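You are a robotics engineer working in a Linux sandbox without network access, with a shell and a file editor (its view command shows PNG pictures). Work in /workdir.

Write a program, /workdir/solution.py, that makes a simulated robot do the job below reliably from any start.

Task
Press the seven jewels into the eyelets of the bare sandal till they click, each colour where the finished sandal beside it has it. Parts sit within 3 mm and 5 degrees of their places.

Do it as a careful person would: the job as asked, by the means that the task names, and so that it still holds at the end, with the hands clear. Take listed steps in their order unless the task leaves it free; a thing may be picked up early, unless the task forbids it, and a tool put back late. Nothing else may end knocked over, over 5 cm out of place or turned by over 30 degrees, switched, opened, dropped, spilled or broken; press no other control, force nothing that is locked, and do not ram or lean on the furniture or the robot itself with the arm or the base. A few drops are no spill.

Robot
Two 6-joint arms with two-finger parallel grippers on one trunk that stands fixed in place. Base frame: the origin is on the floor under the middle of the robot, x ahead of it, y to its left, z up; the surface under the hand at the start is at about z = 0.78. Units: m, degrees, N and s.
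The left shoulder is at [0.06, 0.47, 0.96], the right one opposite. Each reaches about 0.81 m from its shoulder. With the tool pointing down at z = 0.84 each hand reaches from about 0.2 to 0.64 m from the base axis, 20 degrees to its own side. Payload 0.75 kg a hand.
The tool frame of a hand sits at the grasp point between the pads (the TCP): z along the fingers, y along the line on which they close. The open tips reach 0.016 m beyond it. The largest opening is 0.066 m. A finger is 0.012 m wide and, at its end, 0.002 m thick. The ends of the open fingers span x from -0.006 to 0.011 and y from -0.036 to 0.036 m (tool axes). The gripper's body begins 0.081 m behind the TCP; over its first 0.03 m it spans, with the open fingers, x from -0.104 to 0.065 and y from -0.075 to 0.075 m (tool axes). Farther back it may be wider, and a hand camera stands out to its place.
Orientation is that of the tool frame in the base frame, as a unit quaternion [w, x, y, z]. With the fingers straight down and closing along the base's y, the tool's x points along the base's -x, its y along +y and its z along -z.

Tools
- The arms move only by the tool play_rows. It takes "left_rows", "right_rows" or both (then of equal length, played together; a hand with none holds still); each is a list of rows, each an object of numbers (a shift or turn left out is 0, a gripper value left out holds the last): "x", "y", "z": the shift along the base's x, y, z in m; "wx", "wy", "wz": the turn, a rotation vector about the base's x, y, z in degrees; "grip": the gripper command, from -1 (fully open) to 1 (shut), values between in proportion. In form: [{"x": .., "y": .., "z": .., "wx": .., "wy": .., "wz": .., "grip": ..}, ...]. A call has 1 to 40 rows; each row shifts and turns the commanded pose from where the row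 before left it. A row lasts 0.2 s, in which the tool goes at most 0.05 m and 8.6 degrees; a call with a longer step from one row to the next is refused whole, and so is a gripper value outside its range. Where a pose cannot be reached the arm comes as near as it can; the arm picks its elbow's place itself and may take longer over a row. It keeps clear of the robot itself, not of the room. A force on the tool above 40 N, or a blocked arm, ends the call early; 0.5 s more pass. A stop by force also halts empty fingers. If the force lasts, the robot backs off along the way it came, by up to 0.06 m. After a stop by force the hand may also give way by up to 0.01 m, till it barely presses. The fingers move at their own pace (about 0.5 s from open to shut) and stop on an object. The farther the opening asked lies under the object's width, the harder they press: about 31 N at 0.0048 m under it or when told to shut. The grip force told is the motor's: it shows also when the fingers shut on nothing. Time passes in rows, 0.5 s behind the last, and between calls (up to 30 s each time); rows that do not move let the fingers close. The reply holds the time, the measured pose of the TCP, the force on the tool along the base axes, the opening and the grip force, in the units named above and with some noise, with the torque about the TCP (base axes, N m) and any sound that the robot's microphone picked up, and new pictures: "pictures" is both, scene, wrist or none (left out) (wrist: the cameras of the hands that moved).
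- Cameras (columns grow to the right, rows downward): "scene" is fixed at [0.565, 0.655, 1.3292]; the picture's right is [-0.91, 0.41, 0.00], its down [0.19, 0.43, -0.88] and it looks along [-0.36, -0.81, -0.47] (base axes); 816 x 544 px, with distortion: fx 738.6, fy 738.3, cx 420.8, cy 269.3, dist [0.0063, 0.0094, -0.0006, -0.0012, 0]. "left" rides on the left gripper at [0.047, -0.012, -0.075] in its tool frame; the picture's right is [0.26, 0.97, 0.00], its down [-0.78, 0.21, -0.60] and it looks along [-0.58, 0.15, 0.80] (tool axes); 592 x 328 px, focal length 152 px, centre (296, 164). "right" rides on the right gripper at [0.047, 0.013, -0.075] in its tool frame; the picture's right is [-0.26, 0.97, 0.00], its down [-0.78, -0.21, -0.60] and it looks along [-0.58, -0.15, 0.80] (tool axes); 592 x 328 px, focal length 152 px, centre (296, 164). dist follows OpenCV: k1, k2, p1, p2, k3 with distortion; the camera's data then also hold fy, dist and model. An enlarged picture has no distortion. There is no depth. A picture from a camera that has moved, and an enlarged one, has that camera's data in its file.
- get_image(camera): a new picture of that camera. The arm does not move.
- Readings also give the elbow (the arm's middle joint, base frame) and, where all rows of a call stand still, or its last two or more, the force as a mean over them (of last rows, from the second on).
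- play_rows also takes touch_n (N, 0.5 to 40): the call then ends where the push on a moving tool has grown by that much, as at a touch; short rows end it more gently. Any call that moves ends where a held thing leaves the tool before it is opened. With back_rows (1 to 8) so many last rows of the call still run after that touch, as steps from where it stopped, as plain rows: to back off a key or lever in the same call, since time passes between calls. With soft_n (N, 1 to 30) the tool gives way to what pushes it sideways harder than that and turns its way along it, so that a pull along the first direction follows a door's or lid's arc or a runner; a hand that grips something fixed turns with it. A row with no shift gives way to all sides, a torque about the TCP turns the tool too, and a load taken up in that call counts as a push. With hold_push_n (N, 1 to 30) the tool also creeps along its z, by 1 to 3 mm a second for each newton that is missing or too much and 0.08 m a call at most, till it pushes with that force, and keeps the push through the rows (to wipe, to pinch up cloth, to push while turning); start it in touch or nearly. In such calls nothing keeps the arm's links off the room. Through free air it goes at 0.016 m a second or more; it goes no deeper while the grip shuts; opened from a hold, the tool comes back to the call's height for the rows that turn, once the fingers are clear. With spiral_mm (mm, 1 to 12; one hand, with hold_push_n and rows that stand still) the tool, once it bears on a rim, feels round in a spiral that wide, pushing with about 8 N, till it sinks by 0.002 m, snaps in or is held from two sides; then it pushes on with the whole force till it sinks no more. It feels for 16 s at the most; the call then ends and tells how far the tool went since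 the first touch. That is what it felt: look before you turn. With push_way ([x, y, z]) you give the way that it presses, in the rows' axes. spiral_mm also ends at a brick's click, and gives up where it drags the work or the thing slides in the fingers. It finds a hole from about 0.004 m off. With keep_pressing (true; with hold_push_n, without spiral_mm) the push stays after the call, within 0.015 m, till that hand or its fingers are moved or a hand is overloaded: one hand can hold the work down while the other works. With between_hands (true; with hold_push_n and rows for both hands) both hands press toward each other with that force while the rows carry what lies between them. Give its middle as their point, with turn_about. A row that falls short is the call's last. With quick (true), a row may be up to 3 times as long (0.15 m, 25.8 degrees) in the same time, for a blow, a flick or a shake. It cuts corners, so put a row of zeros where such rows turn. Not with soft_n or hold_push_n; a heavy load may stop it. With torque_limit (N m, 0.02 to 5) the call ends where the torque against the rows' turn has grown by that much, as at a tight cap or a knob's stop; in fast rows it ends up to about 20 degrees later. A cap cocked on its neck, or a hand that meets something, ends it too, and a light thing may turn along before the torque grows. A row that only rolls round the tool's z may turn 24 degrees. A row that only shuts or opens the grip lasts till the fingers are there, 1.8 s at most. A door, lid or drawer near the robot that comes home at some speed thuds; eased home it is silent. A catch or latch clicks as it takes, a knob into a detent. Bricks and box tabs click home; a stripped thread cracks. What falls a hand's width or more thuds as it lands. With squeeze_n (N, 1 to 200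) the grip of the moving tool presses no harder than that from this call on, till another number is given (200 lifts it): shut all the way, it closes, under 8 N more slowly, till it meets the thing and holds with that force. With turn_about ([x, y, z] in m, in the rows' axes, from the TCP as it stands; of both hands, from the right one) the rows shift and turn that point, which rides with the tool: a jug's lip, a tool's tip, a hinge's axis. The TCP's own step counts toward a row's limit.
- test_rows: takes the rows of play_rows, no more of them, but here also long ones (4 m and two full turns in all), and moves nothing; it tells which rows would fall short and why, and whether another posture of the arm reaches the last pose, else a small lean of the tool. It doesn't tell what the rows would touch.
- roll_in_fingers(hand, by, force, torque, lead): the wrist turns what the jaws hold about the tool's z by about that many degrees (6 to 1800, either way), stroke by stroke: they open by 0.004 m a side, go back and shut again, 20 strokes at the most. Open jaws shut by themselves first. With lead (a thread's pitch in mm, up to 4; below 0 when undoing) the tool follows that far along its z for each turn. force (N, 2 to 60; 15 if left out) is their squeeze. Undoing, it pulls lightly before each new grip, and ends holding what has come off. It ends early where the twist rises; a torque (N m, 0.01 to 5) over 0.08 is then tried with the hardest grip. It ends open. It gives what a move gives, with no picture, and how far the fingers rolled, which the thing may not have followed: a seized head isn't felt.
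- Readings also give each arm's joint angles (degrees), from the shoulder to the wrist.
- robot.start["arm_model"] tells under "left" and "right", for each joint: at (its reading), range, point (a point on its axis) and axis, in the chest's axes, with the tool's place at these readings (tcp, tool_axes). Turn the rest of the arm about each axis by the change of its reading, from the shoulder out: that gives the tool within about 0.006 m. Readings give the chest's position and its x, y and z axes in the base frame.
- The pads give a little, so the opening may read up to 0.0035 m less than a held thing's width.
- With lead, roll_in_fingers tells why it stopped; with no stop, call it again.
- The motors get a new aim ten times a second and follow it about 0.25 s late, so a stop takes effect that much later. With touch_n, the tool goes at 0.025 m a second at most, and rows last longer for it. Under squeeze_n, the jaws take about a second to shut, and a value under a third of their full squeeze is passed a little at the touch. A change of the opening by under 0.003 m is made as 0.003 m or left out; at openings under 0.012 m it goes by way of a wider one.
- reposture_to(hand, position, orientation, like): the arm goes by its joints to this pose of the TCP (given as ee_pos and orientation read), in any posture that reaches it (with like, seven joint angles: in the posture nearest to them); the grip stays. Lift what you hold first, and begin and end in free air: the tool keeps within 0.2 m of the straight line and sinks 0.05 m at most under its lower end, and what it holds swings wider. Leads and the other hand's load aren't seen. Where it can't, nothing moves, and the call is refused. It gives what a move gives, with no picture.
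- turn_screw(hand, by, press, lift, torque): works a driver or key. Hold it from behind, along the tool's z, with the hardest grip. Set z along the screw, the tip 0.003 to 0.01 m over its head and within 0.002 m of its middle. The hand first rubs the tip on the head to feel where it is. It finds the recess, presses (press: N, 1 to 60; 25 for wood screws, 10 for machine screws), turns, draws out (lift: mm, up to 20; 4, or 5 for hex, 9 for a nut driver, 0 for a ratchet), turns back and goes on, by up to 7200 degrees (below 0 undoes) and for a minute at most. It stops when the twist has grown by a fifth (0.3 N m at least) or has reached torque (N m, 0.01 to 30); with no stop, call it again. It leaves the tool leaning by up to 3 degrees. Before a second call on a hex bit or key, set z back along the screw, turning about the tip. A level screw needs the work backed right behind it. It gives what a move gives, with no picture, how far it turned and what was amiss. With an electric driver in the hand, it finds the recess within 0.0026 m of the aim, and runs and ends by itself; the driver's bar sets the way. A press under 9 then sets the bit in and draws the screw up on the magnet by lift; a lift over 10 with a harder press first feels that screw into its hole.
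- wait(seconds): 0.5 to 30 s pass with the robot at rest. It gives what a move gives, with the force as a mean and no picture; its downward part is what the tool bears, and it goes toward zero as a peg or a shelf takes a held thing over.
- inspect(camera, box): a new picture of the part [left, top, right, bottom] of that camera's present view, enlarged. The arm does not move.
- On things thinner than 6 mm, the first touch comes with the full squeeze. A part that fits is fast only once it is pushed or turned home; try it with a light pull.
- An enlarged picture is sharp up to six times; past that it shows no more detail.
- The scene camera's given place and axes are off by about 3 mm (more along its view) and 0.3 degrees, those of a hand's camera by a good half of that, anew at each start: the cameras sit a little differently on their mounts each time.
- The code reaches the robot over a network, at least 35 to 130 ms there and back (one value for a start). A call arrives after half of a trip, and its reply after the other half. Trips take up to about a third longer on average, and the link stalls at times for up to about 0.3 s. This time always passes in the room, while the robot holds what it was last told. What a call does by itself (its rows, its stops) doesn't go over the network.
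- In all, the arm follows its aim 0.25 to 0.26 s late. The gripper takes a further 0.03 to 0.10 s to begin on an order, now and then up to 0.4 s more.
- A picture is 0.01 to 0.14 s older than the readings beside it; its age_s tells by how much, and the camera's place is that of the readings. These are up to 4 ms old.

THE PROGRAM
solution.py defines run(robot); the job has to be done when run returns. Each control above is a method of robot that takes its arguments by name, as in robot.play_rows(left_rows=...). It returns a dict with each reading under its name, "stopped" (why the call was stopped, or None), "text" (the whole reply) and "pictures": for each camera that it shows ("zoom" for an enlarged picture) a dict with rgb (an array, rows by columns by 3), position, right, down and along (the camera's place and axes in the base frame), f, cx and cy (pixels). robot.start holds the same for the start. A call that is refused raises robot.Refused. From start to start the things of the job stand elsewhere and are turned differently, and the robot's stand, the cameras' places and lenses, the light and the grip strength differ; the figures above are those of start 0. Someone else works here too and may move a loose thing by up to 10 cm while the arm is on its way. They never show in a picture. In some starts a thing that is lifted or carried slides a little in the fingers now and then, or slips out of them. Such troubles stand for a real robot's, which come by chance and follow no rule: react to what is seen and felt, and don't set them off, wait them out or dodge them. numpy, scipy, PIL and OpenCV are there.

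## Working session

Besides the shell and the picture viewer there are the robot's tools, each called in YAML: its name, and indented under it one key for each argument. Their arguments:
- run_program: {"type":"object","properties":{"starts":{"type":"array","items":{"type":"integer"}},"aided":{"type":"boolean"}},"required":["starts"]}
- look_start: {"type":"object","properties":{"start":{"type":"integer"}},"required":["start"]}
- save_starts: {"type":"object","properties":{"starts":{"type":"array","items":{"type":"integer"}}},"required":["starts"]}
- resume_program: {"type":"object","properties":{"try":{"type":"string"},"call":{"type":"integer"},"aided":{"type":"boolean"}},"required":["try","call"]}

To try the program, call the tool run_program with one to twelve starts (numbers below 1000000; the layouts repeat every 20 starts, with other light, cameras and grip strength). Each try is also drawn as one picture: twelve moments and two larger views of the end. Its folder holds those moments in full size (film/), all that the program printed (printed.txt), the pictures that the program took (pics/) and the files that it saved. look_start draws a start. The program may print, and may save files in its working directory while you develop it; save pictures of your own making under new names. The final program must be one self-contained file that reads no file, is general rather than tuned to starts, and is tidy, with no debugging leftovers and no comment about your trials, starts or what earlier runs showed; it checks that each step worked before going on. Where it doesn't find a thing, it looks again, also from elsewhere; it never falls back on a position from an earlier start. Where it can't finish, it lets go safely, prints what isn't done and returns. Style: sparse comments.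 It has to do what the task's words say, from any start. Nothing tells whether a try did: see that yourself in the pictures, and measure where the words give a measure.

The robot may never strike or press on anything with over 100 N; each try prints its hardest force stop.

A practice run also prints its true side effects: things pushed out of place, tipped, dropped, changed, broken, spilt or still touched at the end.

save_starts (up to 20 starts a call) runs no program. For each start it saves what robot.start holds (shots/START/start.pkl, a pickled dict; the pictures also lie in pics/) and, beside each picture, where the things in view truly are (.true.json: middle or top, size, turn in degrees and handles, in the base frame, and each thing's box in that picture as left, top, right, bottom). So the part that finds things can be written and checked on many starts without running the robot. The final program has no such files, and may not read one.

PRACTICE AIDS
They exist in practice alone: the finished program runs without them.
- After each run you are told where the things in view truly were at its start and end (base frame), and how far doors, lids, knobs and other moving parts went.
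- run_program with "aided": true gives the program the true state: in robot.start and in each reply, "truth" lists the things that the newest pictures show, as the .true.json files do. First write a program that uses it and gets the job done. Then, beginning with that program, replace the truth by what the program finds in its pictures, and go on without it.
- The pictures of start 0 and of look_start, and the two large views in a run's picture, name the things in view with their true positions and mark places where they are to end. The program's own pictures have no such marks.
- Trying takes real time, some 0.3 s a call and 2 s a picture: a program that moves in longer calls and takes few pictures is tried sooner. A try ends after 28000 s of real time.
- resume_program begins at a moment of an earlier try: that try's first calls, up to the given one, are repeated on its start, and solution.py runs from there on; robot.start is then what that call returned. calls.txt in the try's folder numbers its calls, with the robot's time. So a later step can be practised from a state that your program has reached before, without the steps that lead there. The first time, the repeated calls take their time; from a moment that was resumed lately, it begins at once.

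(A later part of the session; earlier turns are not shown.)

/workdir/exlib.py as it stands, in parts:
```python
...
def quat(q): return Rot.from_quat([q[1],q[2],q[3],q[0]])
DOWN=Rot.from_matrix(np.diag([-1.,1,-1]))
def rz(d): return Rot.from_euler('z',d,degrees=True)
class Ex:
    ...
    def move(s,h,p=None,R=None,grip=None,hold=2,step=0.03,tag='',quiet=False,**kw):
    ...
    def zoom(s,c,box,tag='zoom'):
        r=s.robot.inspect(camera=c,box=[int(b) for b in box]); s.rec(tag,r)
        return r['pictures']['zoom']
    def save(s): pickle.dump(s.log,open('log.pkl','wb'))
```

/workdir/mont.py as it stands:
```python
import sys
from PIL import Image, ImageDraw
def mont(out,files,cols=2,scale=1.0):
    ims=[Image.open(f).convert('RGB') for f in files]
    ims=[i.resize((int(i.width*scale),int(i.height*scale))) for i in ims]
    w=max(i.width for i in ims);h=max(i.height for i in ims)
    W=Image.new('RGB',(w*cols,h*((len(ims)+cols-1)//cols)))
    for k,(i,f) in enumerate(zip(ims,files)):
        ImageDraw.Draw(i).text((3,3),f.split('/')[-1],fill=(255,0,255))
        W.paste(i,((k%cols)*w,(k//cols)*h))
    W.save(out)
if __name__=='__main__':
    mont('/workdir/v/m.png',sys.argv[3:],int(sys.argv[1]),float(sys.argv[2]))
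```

run_program:
  starts: [0]

```text
start 0: the program ran to its end; ended at 160 s after 123 calls; force stops 0; side effects: none; picture: runs/003_start0/film.png
truly, at the start (base frame, m): red jewel middle [0.352, -0.156, 0.788], turned -116.0 degrees; white jewel middle [0.409, -0.002, 0.8], turned 77.0 degrees; white jewel middle [0.447, -0.125, 0.8], turned 158.0 degrees; green jewel middle [0.399, -0.143, 0.788], turned -50.0 degrees; green jewel middle [0.525, -0.057, 0.8], turned 44.0 degrees; blue jewel middle [0.303, -0.055, 0.787], turned -9.0 degrees; blue jewel middle [0.44, -0.043, 0.807], turned -90.0 degrees; bare sandal middle [0.378, 0.17, 0.822], turned 90.0 degrees; sandal board middle [0.44, 0.1, 0.792], turned -90.0 degrees; finished sandal middle [0.502, 0.17, 0.829], turned 90.0 degrees; middle bench drawer middle [0.456, 0.12, 0.662], slid to 0.0 (shut 0.0, open 0.33)
truly, at the end (base frame, m): red jewel middle [0.352, -0.156, 0.788], turned -116.0 degrees; white jewel middle [0.409, -0.002, 0.8], turned 77.0 degrees; white jewel middle [0.447, -0.125, 0.8], turned 158.0 degrees; green jewel middle [0.399, -0.143, 0.788], turned -50.0 degrees; green jewel middle [0.525, -0.057, 0.8], turned 44.0 degrees; blue jewel middle [0.303, -0.055, 0.787], turned -9.0 degrees; blue jewel middle [0.44, -0.043, 0.807], turned -90.0 degrees; sandal board middle [0.44, 0.1, 0.792], turned -90.0 degrees; finished sandal middle [0.502, 0.17, 0.829], turned 90.0 degrees; bare sandal middle [0.378, 0.17, 0.822], turned 90.0 degrees; middle bench drawer middle [0.456, 0.12, 0.662], slid to 0.0 (shut 0.0, open 0.33); olive duster middle [0.656, 0.234, 0.793], its own corners [[0.718, 0.296, 0.781], [0.599, 0.275, 0.782], [0.599, 0.204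, 0.782], [0.72, 0.198, 0.782]], 36% lying open; right bench drawer middle [0.456, -0.387, 0.662], slid to 0.0 (shut 0.0, open 0.33); left small cupboard door middle [0.824, -0.041, 1.002], turned to 0.0 degrees (shut 0.0, open 112.0); left bench drawer middle [0.456, 0.627, 0.662], slid to 0.0 (shut 0.0, open 0.33); school shoe middle [0.669, 0.485, 0.815], turned 4.0 degrees
truly, parts that move: middle bench drawer slides from 0 (shut) to 330 (open) mm: 0 at the start, 0 to 0 on the way, 0 at the end; left bench drawer slides from 0 (shut) to 330 (open) mm: 0 at the start, 0 to 0 on the way, 0 at the end; right bench drawer slides from 0 (shut) to 330 (open) mm: 0 at the start, 0 to 0 on the way, 0 at the end; left small cupboard door turns from 0 (shut) to 112 (open) degrees: 0 at the start, 0 to 0 on the way, 0 at the end
8]
0 -4 [ -6.   -4.7 -15.5] [-1.   1.  -0.1] [17.1, 18.0, -0.8]
0 -6 [ -8.   -3.8 -15.2] [-1.  1.  0.] [16.3, 18.3, -1.6]
0 -8 [ -9.9  -4.  -15.8] [-1.   1.  -0.1] [17.3, 17.4, -0.7]
0 -10 [-12.4  -3.3 -14.7] [-1.   0.9  0. ] [15.7, 17.0, -0.8]
0 -5 [-9.6 -1.5 -8.2] [-0.3  0.3  0. ] [-6.5, -7.3, -3.4]
0 0 [-2.9 -0.9 -1.6] [ 0.1  0.  -0.1] [-13.0, -13.8, -1.2]
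1 1 [-2.1 -0.3 -1.6] [ 0.1  0.  -0.1] [-10.7, -13.2, -1.5]
1 2 [-2.1 -0.3 -1.6] [ 0.1  0.  -0.1] [-8.3, -8.8, -0.7]
1 3 [-1.5  0.4 -1.2] [ 0.1  0.  -0.1] [-13.0, -15.1, -0.8]
1 4 [-1.4  0.5 -1.1] [ 0.1  0.  -0.1] [-12.3, -12.6, -1.2]
1 6 [-0.6  2.9 -1.1] [ 0.1  0.  -0.1] [-9.4, -10.1, -0.1]
1 8 [-0.4  4.4 -1.5] [ 0.1  0.  -0.1] [-13.0, -15.7, -1.3]
1 10 [-1.   6.5 -1.4] [0.1 0.  0. ] [-13.3, -15.8, -1.7]
1 8 [-1.6  5.9 -3.1] [-0.1  0.2  0. ] [7.4, 6.6, 2.9]
1 6 [-3.3  4.  -9.9] [-0.6  0.6  0. ] [12.8, 14.1, 0.9]
1 4 [ -4.5   2.3 -15.1] [-1.   0.9  0. ] [15.7, 18.0, -0.5]
1 2 [ -4.8   0.4 -16.1] [-1.1  1.   0. ] [16.6, 19.6, -1.9]
1 0 [ -4.8  -2.2 -15.8] [-1.  1.  0.] [16.7, 19.1, -0.7]
1 -2 [ -4.3  -3.8 -16.1] [-1.  1.  0.] [15.1, 17.6, -0.6]
1 -4 [ -4.   -5.9 -16.1] [-1.  1.  0.] [15.6, 19.4, -0.9]
1 -6 [ -4.2  -8.1 -16.4] [-1.  1.  0.] [15.3, 17.8, -0.1]
1 -8 [ -4.2 -10.  -15.4] [-1.  1.  0.] [16.6, 17.0, -0.6]
1 -10 [ -3.7 -11.6 -15.7] [-1.  1.  0.] [15.8, 17.0, -0.2]
1 -5 [-2.1 -9.6 -9.6] [-0.5  0.5  0. ] [-7.0, -6.4, -3.0]
1 0 [-1.4 -3.6 -1.6] [0.1 0.  0. ] [-13.3, -14.8, -2.4]
2 1 [-1.1 -3.1 -0.5] [0.1 0.  0. ] [-12.5, -15.0, -0.6]
2 2 [-0.9 -3.1  0.4] [0.1 0.  0. ] [-12.7, -14.6, -1.5]
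2 3 [-0.8 -3.   0.5] [0.1 0.  0. ] [-7.0, -8.6, -1.3]
2 4 [-1.  -3.2  0.5] [0. 0. 0.] [-5.8, -7.4, -1.8]
2 6 [-1.1 -2.7  3.8] [0. 0. 0.] [-12.1, -12.6, -1.6]
2 8 [-1.2 -2.7  3.9] [0.  0.1 0. ] [-5.8, -6.9, -0.8]
2 10 [-0.7 -2.4  7.5] [0.1 0.  0. ] [-11.7, -14.1, -2.3]
2 8 [-0.6 -2.1  7.3] [0.1 0.  0. ] [4.1, 3.4, 3.5]
2 6 [-0.6 -2.3  5.6] [0.1 0.  0. ] [4.1, 3.8, 3.4]
2 4 [-0.3 -1.9  5.3] [ 0.2 -0.1  0. ] [0.7, 0.8, 3.3]
2 2 [-1.  -2.4  0.4] [0.1 0.  0. ] [5.0, 4.7, 3.7]
2 0 [-0.7 -2.1  0.1] [ 0.2 -0.1  0. ] [2.2, 2.9, 3.1]
2 -2 [-0.4 -1.5  0. ] [ 0.3 -0.2  0. ] [0.6, 0.4, 3.8]
2 -4 [-0.6 -1.8 -2.8] [ 0.2 -0.1  0. ] [3.1, 2.9, 3.9]
2 -6 [-1.  -2.3 -6.8] [0.1 0.  0. ] [-3.9, -3.8, 1.5]
2 -8 [-0.6 -1.8 -7.1] [ 0.2 -0.1  0. ] [2.5, 2.4, 3.4]
2 -10 [-1.1 -2.  -9.6] [ 0.2 -0.1  0. ] [-4.4, -3.9, 1.9]
2 -5 [-1.8 -2.9 -8.6] [-0.1  0.1  0. ] [-10.7, -13.2, -0.9]
2 0 [-1.8 -2.9 -5.2] [-0.2  0.2  0. ] [-10.3, -12.0, -3.5]
```

```bash
cd /workdir; cat $(ls -d runs/* | tail -1)/printed.txt
```

```text
 left err [-1.4 -0.5  4.4] [-0.7  0.3  0. ] [7.8, -1.5, 2.6] 0.066 None
go right err [-3.5 -1.6  2.8] [0.1 0.  0. ] [-3.3, -2.7, 2.8] 0.066 None
wait [-0.0033 -0.0015  0.0026] [-4.3, -2.8, 1.6]
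wait [-0.0031 -0.0014  0.0023] [-0.3, -0.5, 2.4]
wait [-0.0033 -0.0013  0.002 ] [-0.7, -1.5, 1.7]
0 1 [-3.3 -1.4  1.5] [0.1 0.  0. ] [-7.5, -7.2, 0.9]
0 2 [-3.  -1.8  0.6] [0.  0.  0.1] [-8.3, -7.9, 0.0]
0 3 [-2.5 -2.   0.8] [0.1 0.  0.1] [-8.4, -7.8, -1.6]
0 4 [-0.8 -1.2  0.5] [0.1 0.  0.1] [-8.7, -7.1, -0.9]
0 6 [ 1.2 -1.5  0.9] [ 0.2 -0.1  0. ] [-8.4, -8.2, 0.5]
0 8 [ 3.6 -1.3  0.2] [ 0.1 -0.1  0.1] [-9.3, -8.0, -0.3]
0 10 [ 5.6 -1.6  0.3] [ 0.1 -0.1  0. ] [-7.1, -7.7, 0.2]
0 8 [ 5.6 -1.5  0.3] [ 0.1 -0.1  0. ] [-3.6, -2.6, 0.5]
0 6 [ 5.4 -1.7 -0.1] [0.1 0.  0. ] [3.8, 3.4, 1.4]
0 4 [ 2.7 -2.5 -2.3] [-0.2  0.2  0. ] [5.4, 4.0, 0.7]
0 2 [ 0.3 -3.  -4.7] [-0.5  0.3  0. ] [7.5, 7.0, -0.8]
0 0 [-1.4 -3.7 -6.7] [-0.5  0.6  0. ] [8.4, 8.0, -0.1]
0 -2 [-3.5 -3.7 -8.2] [-0.6  0.7  0. ] [9.4, 9.5, -2.3]
0 -4 [-6.1 -3.6 -8.1] [-0.7  0.8  0. ] [10.1, 9.0, -1.8]
0 -6 [-7.4 -3.8 -7.5] [-0.7  0.7  0. ] [9.7, 9.3, -2.4]
0 -8 [-9.8 -3.8 -7.6] [-0.6  0.7  0. ] [10.0, 9.1, -2.8]
0 -10 [-12.   -3.6  -7.5] [-0.6  0.7  0. ] [10.1, 9.3, -2.7]
0 -5 [-9.8 -3.3 -5.8] [-0.3  0.5  0. ] [-3.5, -2.4, -2.8]
0 0 [-4.1 -2.8 -0.9] [0. 0. 0.] [-7.1, -6.3, -1.9]
1 1 [-3.5 -1.9  0. ] [0.1 0.  0. ] [-8.3, -6.5, -0.3]
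1 2 [-2.9 -1.5  0.9] [ 0.2 -0.1  0. ] [-6.9, -8.3, 0.3]
1 3 [-2.8 -1.3  1. ] [ 0.2 -0.1  0. ] [-7.4, -6.6, -1.0]
1 4 [-2.5  0.1  0.4] [ 0.2 -0.1  0. ] [-7.4, -7.6, 0.3]
1 6 [-2.5  2.5  0.8] [ 0.2 -0.1  0. ] [-7.3, -8.6, 0.5]
1 8 [-1.7  3.6 -0.1] [ 0.2 -0.1  0. ] [-8.1, -8.8, 0.5]
1 10 [-1.6  5.9  0. ] [ 0.2 -0.1  0. ] [-8.5, -7.1, 0.1]
1 8 [-1.6  5.9  0. ] [ 0.2 -0.1  0. ] [-2.2, -1.4, 0.1]
1 6 [-1.6  5.6 -0.3] [ 0.2 -0.1  0. ] [3.8, 3.9, 1.3]
1 4 [-2.6  3.8 -2. ] [-0.1  0.2  0. ] [5.6, 5.8, 0.5]
1 2 [-3.   1.8 -3.4] [-0.2  0.5  0. ] [5.8, 7.2, -0.1]
1 0 [-3.8 -0.8 -6. ] [-0.3  0.6  0. ] [7.9, 8.9, -0.7]
1 -2 [-3.6 -3.2 -7.7] [-0.6  0.7  0. ] [10.0, 9.4, -2.7]
1 -4 [-3.8 -5.7 -8.2] [-0.6  0.8  0. ] [10.1, 9.3, -1.0]
1 -6 [-4.7 -7.4 -7.7] [-0.6  0.8  0. ] [8.8, 10.6, -2.8]
1 -8 [-4.3 -9.5 -8. ] [-0.6  0.8  0. ] [10.5, 10.0, -2.4]
1 -10 [ -3.9 -11.5  -7.2] [-0.6  0.8  0. ] [9.3, 9.3, -2.7]
1 -5 [ -3.8 -10.6  -6.5] [-0.5  0.7  0. ] [-2.1, -2.3, -3.2]
1 0 [-2.6 -4.  -1.2] [0.1 0.1 0. ] [-6.9, -6.6, 0.1]
2 1 [-2.7 -4.1 -0.6] [0.  0.1 0. ] [-5.6, -5.4, -1.4]
2 2 [-2.8 -4.2 -0.4] [0.  0.2 0. ] [-5.3, -5.6, -1.3]
2 3 [-3.1 -4.1 -0.2] [-0.1  0.2  0. ] [-3.4, -3.9, -2.3]
2 4 [-3.3 -4.2  0.1] [-0.2  0.3  0. ] [-4.2, -5.0, -3.0]
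2 6 [-3.  -4.1  1.1] [-0.2  0.3  0. ] [-1.9, -3.0, -2.6]
2 8 [-3.6 -4.3  1.6] [-0.3  0.5  0. ] [-3.5, -3.2, -3.6]
2 10 [-3.7 -4.5  2.4] [-0.3  0.6  0. ] [-2.5, -2.8, -4.3]
2 8 [-3.6 -4.4  2.6] [-0.3  0.6  0. ] [-0.5, -0.7, -2.2]
2 6 [-3.5 -4.2  2.8] [-0.3  0.5  0. ] [-0.2, -0.1, -0.4]
2 4 [-2.3 -2.9  2.9] [0.  0.2 0. ] [0.4, 1.3, 1.2]
2 2 [-1.9 -2.5  2.8] [0.1 0.1 0. ] [1.4, 1.3, 1.0]
2 0 [-1.3 -2.   2.4] [ 0.3 -0.1  0. ] [2.1, 1.8, 2.6]
2 -2 [-1.2 -1.8  2.1] [ 0.3 -0.2  0. ] [0.9, 1.1, 3.5]
2 -4 [-1.1 -1.8  0.6] [ 0.3 -0.3  0. ] [1.7, -0.1, 4.2]
2 -6 [-0.9 -1.7 -1.1] [ 0.5 -0.3  0. ] [0.7, 2.0, 3.9]
2 -8 [-1.  -1.3 -3.2] [ 0.5 -0.3  0. ] [1.3, 0.5, 3.5]
2 -10 [-0.8 -1.2 -5.1] [ 0.5 -0.3  0. ] [1.5, 0.0, 3.3]
2 -5 [-1.9 -2.  -5.3] [ 0.2 -0.1  0. ] [-1.6, -2.5, -1.1]
2 0 [-3.8 -3.9 -5.1] [-0.3  0.3  0. ] [-2.9, -3.3, -2.8]
go right err [-2.  -2.5 -1.4] [0.2 0.  0.1] [-12.1, -15.3, -0.9] 0.066 None
wait [-0.0019 -0.0024 -0.0014] [-11.0, -11.9, -0.6]
wait [-0.0018 -0.0023 -0.0014] [-10.1, -11.0, -0.8]
wait [-0.0018 -0.0022 -0.0015] [-8.2, -9.5, -0.6]
0 1 [-1.2 -1.4 -1.3] [0.1 0.  0.1] [-5.8, -7.3, -0.3]
0 2 [-1.2 -1.4 -1.4] [0.1 0.  0.1] [-13.9, -14.1, -2.0]
0 3 [-0.5 -0.4 -1.3] [0.1 0.  0.1] [-12.2, -14.5, -1.7]
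0 4 [-0.2 -0.2 -1.1] [0.1 0.  0.1] [-13.0, -15.1, -2.0]
0 6 [ 2.4 -1.1 -0.8] [0.1 0.  0. ] [-13.2, -15.7, -2.2]
0 8 [ 4.6 -0.8 -1.9] [0.1 0.  0. ] [-15.6, -14.6, -1.5]
0 10 [ 6.9 -1.2 -1.6] [0.1 0.  0. ] [-13.7, -15.7, -2.1]
0 8 [ 6.9 -1.2 -1.8] [0.1 0.  0. ] [4.5, 6.0, 2.4]
0 6 [ 4.8 -3.5 -9. ] [-0.5  0.5  0. ] [11.6, 11.6, 0.8]
0 4 [  2.1  -4.2 -15.2] [-0.9  1.   0. ] [16.5, 18.0, -0.4]
0 2 [  0.   -4.  -15.9] [-1.  1.  0.] [17.0, 18.3, -0.5]
0 0 [ -1.5  -4.4 -15.9] [-1.  1.  0.] [16.6, 18.3, -1.1]
0 -2 [ -3.6  -4.  -15.5] [-1.  1.  0.] [16.4, 18.5, -0.8]
0 -4 [ -6.   -4.7 -15.5] [-1.   1.  -0.1] [17.1, 18.0, -0.8]
0 -6 [ -8.   -3.8 -15.2] [-1.  1.  0.] [16.3, 18.3, -1.6]
0 -8 [ -9.9  -4.  -15.8] [-1.   1.  -0.1] [17.3, 17.4, -0.7]
0 -10 [-12.4  -3.3 -14.7] [-1.   0.9  0. ] [15.7, 17.0, -0.8]
0 -5 [-9.6 -1.5 -8.2] [-0.3  0.3  0. ] [-6.5, -7.3, -3.4]
0 0 [-2.9 -0.9 -1.6] [ 0.1  0.  -0.1] [-13.0, -13.8, -1.2]
1 1 [-2.1 -0.3 -1.6] [ 0.1  0.  -0.1] [-10.7, -13.2, -1.5]
1 2 [-2.1 -0.3 -1.6] [ 0.1  0.  -0.1] [-8.3, -8.8, -0.7]
1 3 [-1.5  0.4 -1.2] [ 0.1  0.  -0.1] [-13.0, -15.1, -0.8]
1 4 [-1.4  0.5 -1.1] [ 0.1  0.  -0.1] [-12.3, -12.6, -1.2]
1 6 [-0.6  2.9 -1.1] [ 0.1  0.  -0.1] [-9.4, -10.1, -0.1]
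1 8 [-0.4  4.4 -1.5] [ 0.1  0.  -0.1] [-13.0, -15.7, -1.3]
1 10 [-1.   6.5 -1.4] [0.1 0.  0. ] [-13.3, -15.8, -1.7]
1 8 [-1.6  5.9 -3.1] [-0.1  0.2  0. ] [7.4, 6.6, 2.9]
1 6 [-3.3  4.  -9.9] [-0.6  0.6  0. ] [12.8, 14.1, 0.9]
1 4 [ -4.5   2.3 -15.1] [-1.   0.9  0. ] [15.7, 18.0, -0.5]
1 2 [ -4.8   0.4 -16.1] [-1.1  1.   0. ] [16.6, 19.6, -1.9]
1 0 [ -4.8  -2.2 -15.8] [-1.  1.  0.] [16.7, 19.1, -0.7]
1 -2 [ -4.3  -3.8 -16.1] [-1.  1.  0.] [15.1, 17.6, -0.6]
1 -4 [ -4.   -5.9 -16.1] [-1.  1.  0.] [15.6, 19.4, -0.9]
1 -6 [ -4.2  -8.1 -16.4] [-1.  1.  0.] [15.3, 17.8, -0.1]
1 -8 [ -4.2 -10.  -15.4] [-1.  1.  0.] [16.6, 17.0, -0.6]
1 -10 [ -3.7 -11.6 -15.7] [-1.  1.  0.] [15.8, 17.0, -0.2]
1 -5 [-2.1 -9.6 -9.6] [-0.5  0.5  0. ] [-7.0, -6.4, -3.0]
1 0 [-1.4 -3.6 -1.6] [0.1 0.  0. ] [-13.3, -14.8, -2.4]
2 1 [-1.1 -3.1 -0.5] [0.1 0.  0. ] [-12.5, -15.0, -0.6]
2 2 [-0.9 -3.1  0.4] [0.1 0.  0. ] [-12.7, -14.6, -1.5]
2 3 [-0.8 -3.   0.5] [0.1 0.  0. ] [-7.0, -8.6, -1.3]
2 4 [-1.  -3.2  0.5] [0. 0. 0.] [-5.8, -7.4, -1.8]
2 6 [-1.1 -2.7  3.8] [0. 0. 0.] [-12.1, -12.6, -1.6]
2 8 [-1.2 -2.7  3.9] [0.  0.1 0. ] [-5.8, -6.9, -0.8]
2 10 [-0.7 -2.4  7.5] [0.1 0.  0. ] [-11.7, -14.1, -2.3]
2 8 [-0.6 -2.1  7.3] [0.1 0.  0. ] [4.1, 3.4, 3.5]
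2 6 [-0.6 -2.3  5.6] [0.1 0.  0. ] [4.1, 3.8, 3.4]
2 4 [-0.3 -1.9  5.3] [ 0.2 -0.1  0. ] [0.7, 0.8, 3.3]
2 2 [-1.  -2.4  0.4] [0.1 0.  0. ] [5.0, 4.7, 3.7]
2 0 [-0.7 -2.1  0.1] [ 0.2 -0.1  0. ] [2.2, 2.9, 3.1]
2 -2 [-0.4 -1.5  0. ] [ 0.3 -0.2  0. ] [0.6, 0.4, 3.8]
2 -4 [-0.6 -1.8 -2.8] [ 0.2 -0.1  0. ] [3.1, 2.9, 3.9]
2 -6 [-1.  -2.3 -6.8] [0.1 0.  0. ] [-3.9, -3.8, 1.5]
2 -8 [-0.6 -1.8 -7.1] [ 0.2 -0.1  0. ] [2.5, 2.4, 3.4]
2 -10 [-1.1 -2.  -9.6] [ 0.2 -0.1  0. ] [-4.4, -3.9, 1.9]
2 -5 [-1.8 -2.9 -8.6] [-0.1  0.1  0. ] [-10.7, -13.2, -0.9]
2 0 [-1.8 -2.9 -5.2] [-0.2  0.2  0. ] [-10.3, -12.0, -3.5]
```

```bash
cd /workdir; cat > kin.py <<'EOF'
import numpy as np
from scipy.spatial.transform import Rotation as Rot
J6=[0,1,3,4,5,6]
def rod(a,t):
    K=np.array([[0,-a[2],a[1]],[a[2],0,-a[0]],[-a[1],a[0],0]])
    return np.eye(3)+np.sin(t)*K+(1-np.cos(t))*K@K
class Kin:
    def __init__(s,st,h):
        m=st['arm_model'][h]
        s.q0=np.radians(np.array(m['at'])[J6]); s.lim=np.radians(np.array(m['range'])[J6])
        c=np.array(st['chest position'])
        s.pt=np.array(m['point'])[J6]+c; s.ax=np.array(m['axis'])[J6]; s.ax/=np.linalg.norm(s.ax,axis=1)[:,None]
        s.p0=np.array(m['tcp'])+c; s.R0=Rot.from_matrix(np.array(m['tool_axes']).T).as_matrix()
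    def fk(s,q):
        R=np.eye(3);t=np.zeros(3);P=[];A=[]
        for i in range(6):
            P.append(R@s.pt[i]+t);A.append(R@s.ax[i])
            Ri=rod(s.ax[i],q[i]-s.q0[i]); t=t+R@(s.pt[i]-Ri@s.pt[i]); R=R@Ri
        p=R@s.p0+t;P=np.array(P);A=np.array(A)
        return p,R@s.R0,np.vstack([np.cross(A,p-P).T,A.T])
    def ik(s,p,R,q):
        q=np.array(q,float)
        for _ in range(50):
            p1,R1,J=s.fk(q)
            e=np.r_[p-p1,Rot.from_matrix(R@R1.T).as_rotvec()]
            if np.abs(e).max()<1e-7: break
            d=np.linalg.solve(J.T@J+1e-7*np.eye(6),J.T@e); q+=d/max(1,np.abs(d).max()/0.3)
        return q
EOF
cat > a1.py <<'EOF'
import pickle,sys
from kin import *
import numpy as np
np.set_printoptions(precision=2,suppress=True,linewidth=200)
L=pickle.load(open(sys.argv[1]+'/log.pkl','rb'))
K=Kin(L[0],'right')
def qm(q): return Rot.from_quat([q[1],q[2],q[3],q[0]]).as_matrix()
D=[]
for r in L[2:]:
    qj=np.radians(np.array(r['right_joint angles'])[J6])
    p,R,J=K.fk(qj)
    q=K.ik(np.array(r['right_ee_pos']),qm(r['right_orientation']),qj)
    qc=K.ik(*r['cmd']['right'],qj)
    tau=J.T@np.r_[r['right_contact_force'],r['right_moment']]
    D.append(np.r_[np.degrees(q),np.degrees(qc),tau,np.degrees(qj)])
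D=np.array(D)
print('ik-reading',(D[:,:6]-D[:,18:]).mean(0),(D[:,:6]-D[:,18:]).std(0))
for i in range(6):
    e=D[:,6+i]-D[:,i]
    print(i,'err range',e.min().round(2),e.max().round(2),'tau fit',np.polyfit(e,D[:,12+i],1),np.corrcoef(e,D[:,12+i])[0,1].round(2))
import cv2
W=np.full((1200,1300,3),255,np.uint8)
for i in range(6):
    lo=min(D[:,i].min(),D[:,6+i].min());hi=max(D[:,i].max(),D[:,6+i].max())
    e=D[:,6+i]-D[:,i]; dq=np.r_[0,np.diff(D[:,i])]; dc=np.r_[0,np.diff(D[:,6+i])]
    cv2.line(W,(0,i*200+100),(1300,i*200+100),(200,200,200))
    for k in range(len(D)):
        for v,c in((e,(255,0,0)),(dq,(0,0,255)),(dc,(0,160,0))):
            cv2.circle(W,(10+k*10,int(i*200+100-np.clip(v[k],-1.2,1.2)*80)),2,c,-1)
cv2.imwrite('v/m.png',W)
EOF
python3 a1.py runs/003_start0
```

```text
ik-reading [-0.01  0.02 -0.03  0.01  0.01 -0.01] [0.03 0.06 0.1  0.05 0.08 0.05]
0 err range -0.27 0.27 tau fit [-0.56 -0.02] -0.26
1 err range -1.06 1.49 tau fit [ 0.97 -0.28] 0.47
2 err range -3.13 -0.42 tau fit [-2.95 -4.54] -0.58
3 err range -0.18 0.1 tau fit [-0.22 -0.03] -0.08
4 err range 0.1 1.73 tau fit [ 2.76 -2.26] 0.47
5 err range -0.25 0.3 tau fit [-0.1  0. ] -0.55
```

View /workdir/v/m.png

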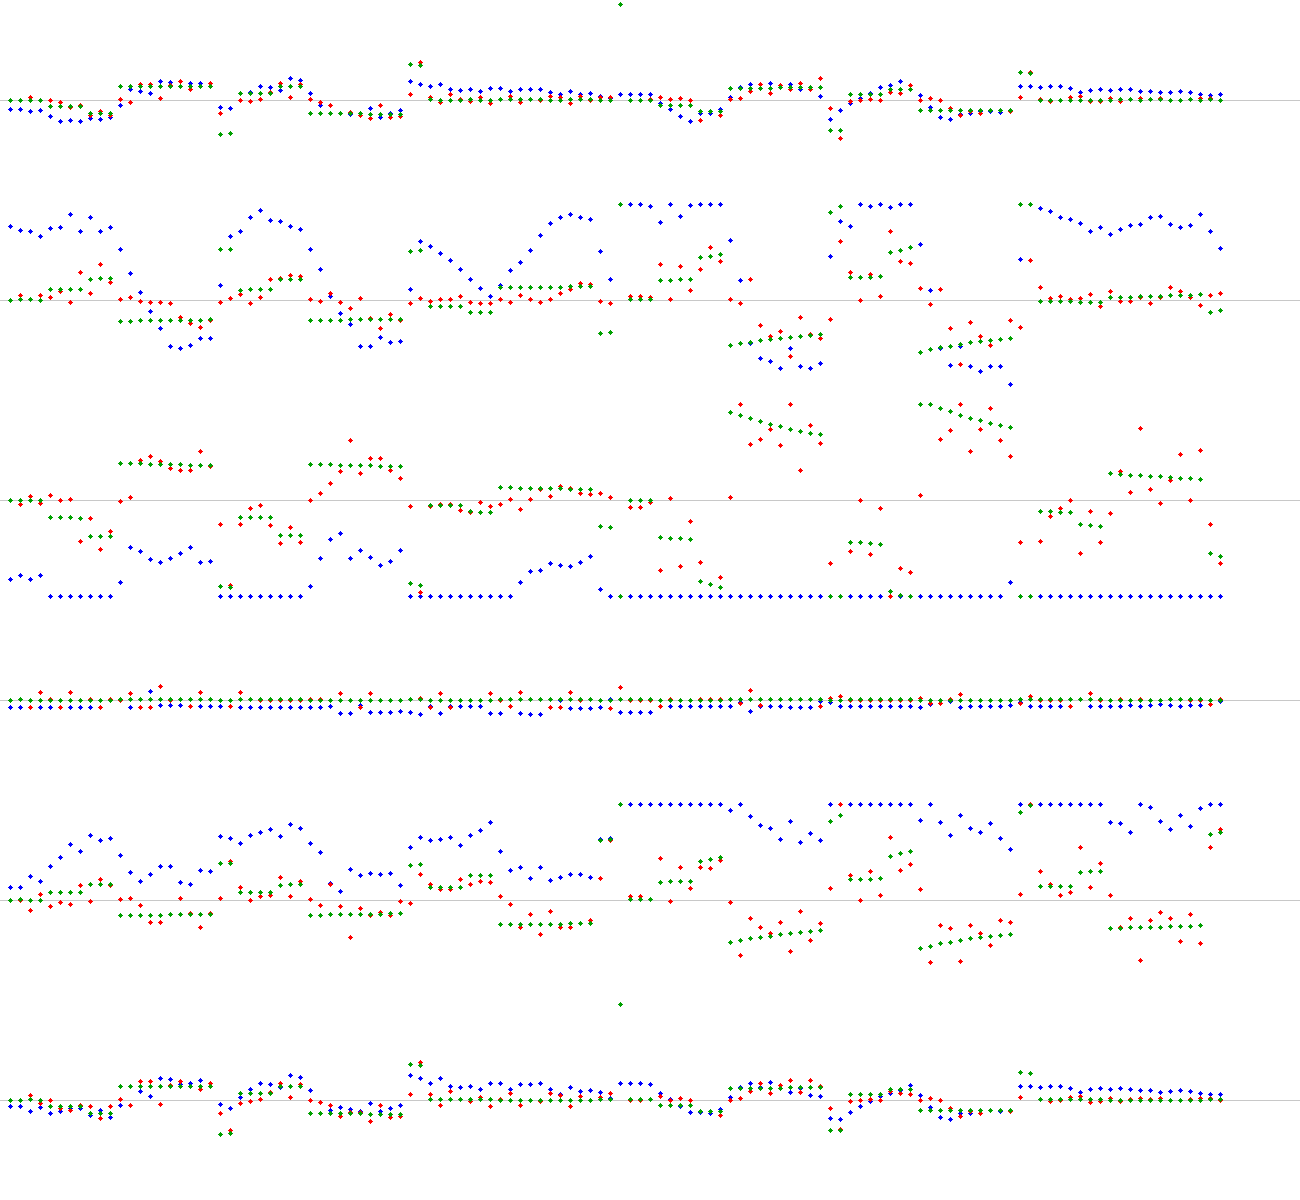

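```bash
cd /workdir; cat >> exlib.py <<'EOF'
CAMP={'left':np.array([0.047,-0.012,-0.075]),'right':np.array([0.047,0.013,-0.075])}
def proj(p,X):
    d=np.array(X)-p['position']; z=d@p['along']
    return np.array([p['cx']+p['f']*(d@p['right'])/z,p['cy']+p['f']*(d@p['down'])/z]),z
def zoom_at(e,h,X,k,tag='zoom'):
    r=e.last; R=quat(r[h+'_orientation']); p=np.array(r[h+'_ee_pos'])
    c=e.camR[h]; Rm=R.as_matrix()@c
    cam=dict(position=p+R.apply(CAMP[h]),right=Rm[:,0],down=Rm[:,1],along=Rm[:,2],f=152.4,cx=296,cy=164)
    u,z=proj(cam,X); w=592/k/2;hh=328/k/2
    u=np.clip(u,[w,hh],[592-w,328-hh])
    return e.zoom(h,[u[0]-w,u[1]-hh,u[0]+w,u[1]+hh],tag)
def setup(e):
    e.camR={}
    for h in('left','right'):
        p=e.robot.start['pictures'][h]
        e.camR[h]=quat(e.robot.start[h+'_orientation']).as_matrix().T@np.array([p['right'],p['down'],p['along']]).T
def ry(d): return Rot.from_euler('y',d,degrees=True)
def rx(d): return Rot.from_euler('x',d,degrees=True)
EOF
cat > e2.py <<'EOF'
def run(robot):
    e=Ex(robot); setup(e)
    e.move('right',[0.3,-0.4,1.0],DOWN,quiet=True)
    S=np.array([0.378,0.223,0.853])
    def view(h,T,R,back,k,tag):
        e.move(h,T+R.apply([-0.02,0,-back]),R,tag=tag,quiet=True)
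        zoom_at(e,h,T,k,tag)
    e.move('left',[0.378,0.223,1.0],DOWN,quiet=True)
    for yaw,tilt in[(0,0),(0,-30),(0,25),(-45,0),(-90,0),(-90,25),(-90,-25),(-150,0),(-150,25),(-60,10),(0,0),(60,0),(60,25),(60,-25)]:
        view('left',S,rz(yaw)*ry(tilt)*DOWN,0.05,2.8,f'bare {yaw} {tilt}')
    F=S+[0.124,0,0.005]
    e.move('left',[0.45,0.223,0.97],DOWN,quiet=True)
    for yaw,tilt in[(0,0),(0,-30),(-90,0),(-90,-45),(-90,25),(-45,0)]:
        view('left',F,rz(yaw)*ry(tilt)*DOWN,0.05,2.8,f'fin {yaw} {tilt}')
    e.move('left',[0.35,0.35,1.0],DOWN,quiet=True)
    T=np.array([0.409,-0.002,0.8])
    e.move('right',[0.40,-0.05,0.95],DOWN,quiet=True)
    for yaw,tilt in[(0,0),(0,20),(77,20),(77,0),(77,-25)]:
        view('right',T,rz(yaw)*ry(tilt)*DOWN,0.05,6,f'jew {yaw} {tilt}')
    T=np.array([0.42,-0.065,0.804])
    for yaw,tilt in[(0,0),(90,0),(45,0)]:
        view('right',T,rz(yaw)*ry(tilt)*DOWN,0.10,1.8,f'rack {yaw} {tilt}')
    e.move('right',[0.38,-0.06,0.93],DOWN,quiet=True)
    for g in(-1,-0.5,0,0.3,0.5,0.8,1):
        e.move('right',grip=g,hold=5,quiet=True)
        e.zoom('right',[226,90,366,168],f'grip {g}')
    e.save()
EOF
cat exlib.py e2.py > solution.py
```

```text
(no output)
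```

run_program:
  starts: [0]

```text
start 0: the program ran to its end; ended at 96 s after 76 calls; force stops 0; side effects: none; picture: runs/004_start0/film.png
truly, at the start (base frame, m): red jewel middle [0.352, -0.156, 0.788], turned -116.0 degrees; white jewel middle [0.409, -0.002, 0.8], turned 77.0 degrees; white jewel middle [0.447, -0.125, 0.8], turned 158.0 degrees; green jewel middle [0.399, -0.143, 0.788], turned -50.0 degrees; green jewel middle [0.525, -0.057, 0.8], turned 44.0 degrees; blue jewel middle [0.303, -0.055, 0.787], turned -9.0 degrees; blue jewel middle [0.44, -0.043, 0.807], turned -90.0 degrees; bare sandal middle [0.378, 0.17, 0.822], turned 90.0 degrees; sandal board middle [0.44, 0.1, 0.792], turned -90.0 degrees; finished sandal middle [0.502, 0.17, 0.829], turned 90.0 degrees; middle bench drawer middle [0.456, 0.12, 0.662], slid to 0.0 (shut 0.0, open 0.33)
truly, at the end (base frame, m): red jewel middle [0.352, -0.156, 0.788], turned -116.0 degrees; white jewel middle [0.409, -0.002, 0.8], turned 77.0 degrees; white jewel middle [0.447, -0.125, 0.8], turned 158.0 degrees; green jewel middle [0.399, -0.143, 0.788], turned -50.0 degrees; green jewel middle [0.525, -0.057, 0.8], turned 44.0 degrees; blue jewel middle [0.303, -0.055, 0.787], turned -9.0 degrees; blue jewel middle [0.44, -0.043, 0.807], turned -90.0 degrees; sandal board middle [0.44, 0.1, 0.792], turned -90.0 degrees; bare sandal middle [0.378, 0.17, 0.822], turned 90.0 degrees; finished sandal middle [0.502, 0.17, 0.829], turned 90.0 degrees; middle bench drawer middle [0.456, 0.12, 0.662], slid to 0.0 (shut 0.0, open 0.33); school shoe middle [0.671, 0.375, 0.815], turned 4.0 degrees; olive duster middle [0.656, 0.234, 0.793], its own corners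 [[0.718, 0.296, 0.781], [0.599, 0.275, 0.782], [0.599, 0.204, 0.782], [0.72, 0.198, 0.782]], 36% lying open; right bench drawer middle [0.456, -0.387, 0.662], slid to 0.0 (shut 0.0, open 0.33); school shoe middle [0.669, 0.485, 0.815], turned 4.0 degrees; left small cupboard door middle [0.824, -0.041, 1.002], turned to 0.0 degrees (shut 0.0, open 112.0)
truly, parts that move: middle bench drawer slides from 0 (shut) to 330 (open) mm: 0 at the start, 0 to 0 on the way, 0 at the end; right bench drawer slides from 0 (shut) to 330 (open) mm: 0 at the start, 0 to 0 on the way, 0 at the end; left bench drawer slides from 0 (shut) to 330 (open) mm: 0 at the start, 0 to 0 on the way, 0 at the end; left small cupboard door turns from 0 (shut) to 112 (open) degrees: 0 at the start, 0 to 0 on the way, 0 at the end
```

```bash
cd /workdir; cd $(ls -d runs/* | tail -1)/pics; python3 /workdir/mont.py 4 0.75 $(ls *zoom.png)
```

```text
(no output)
```

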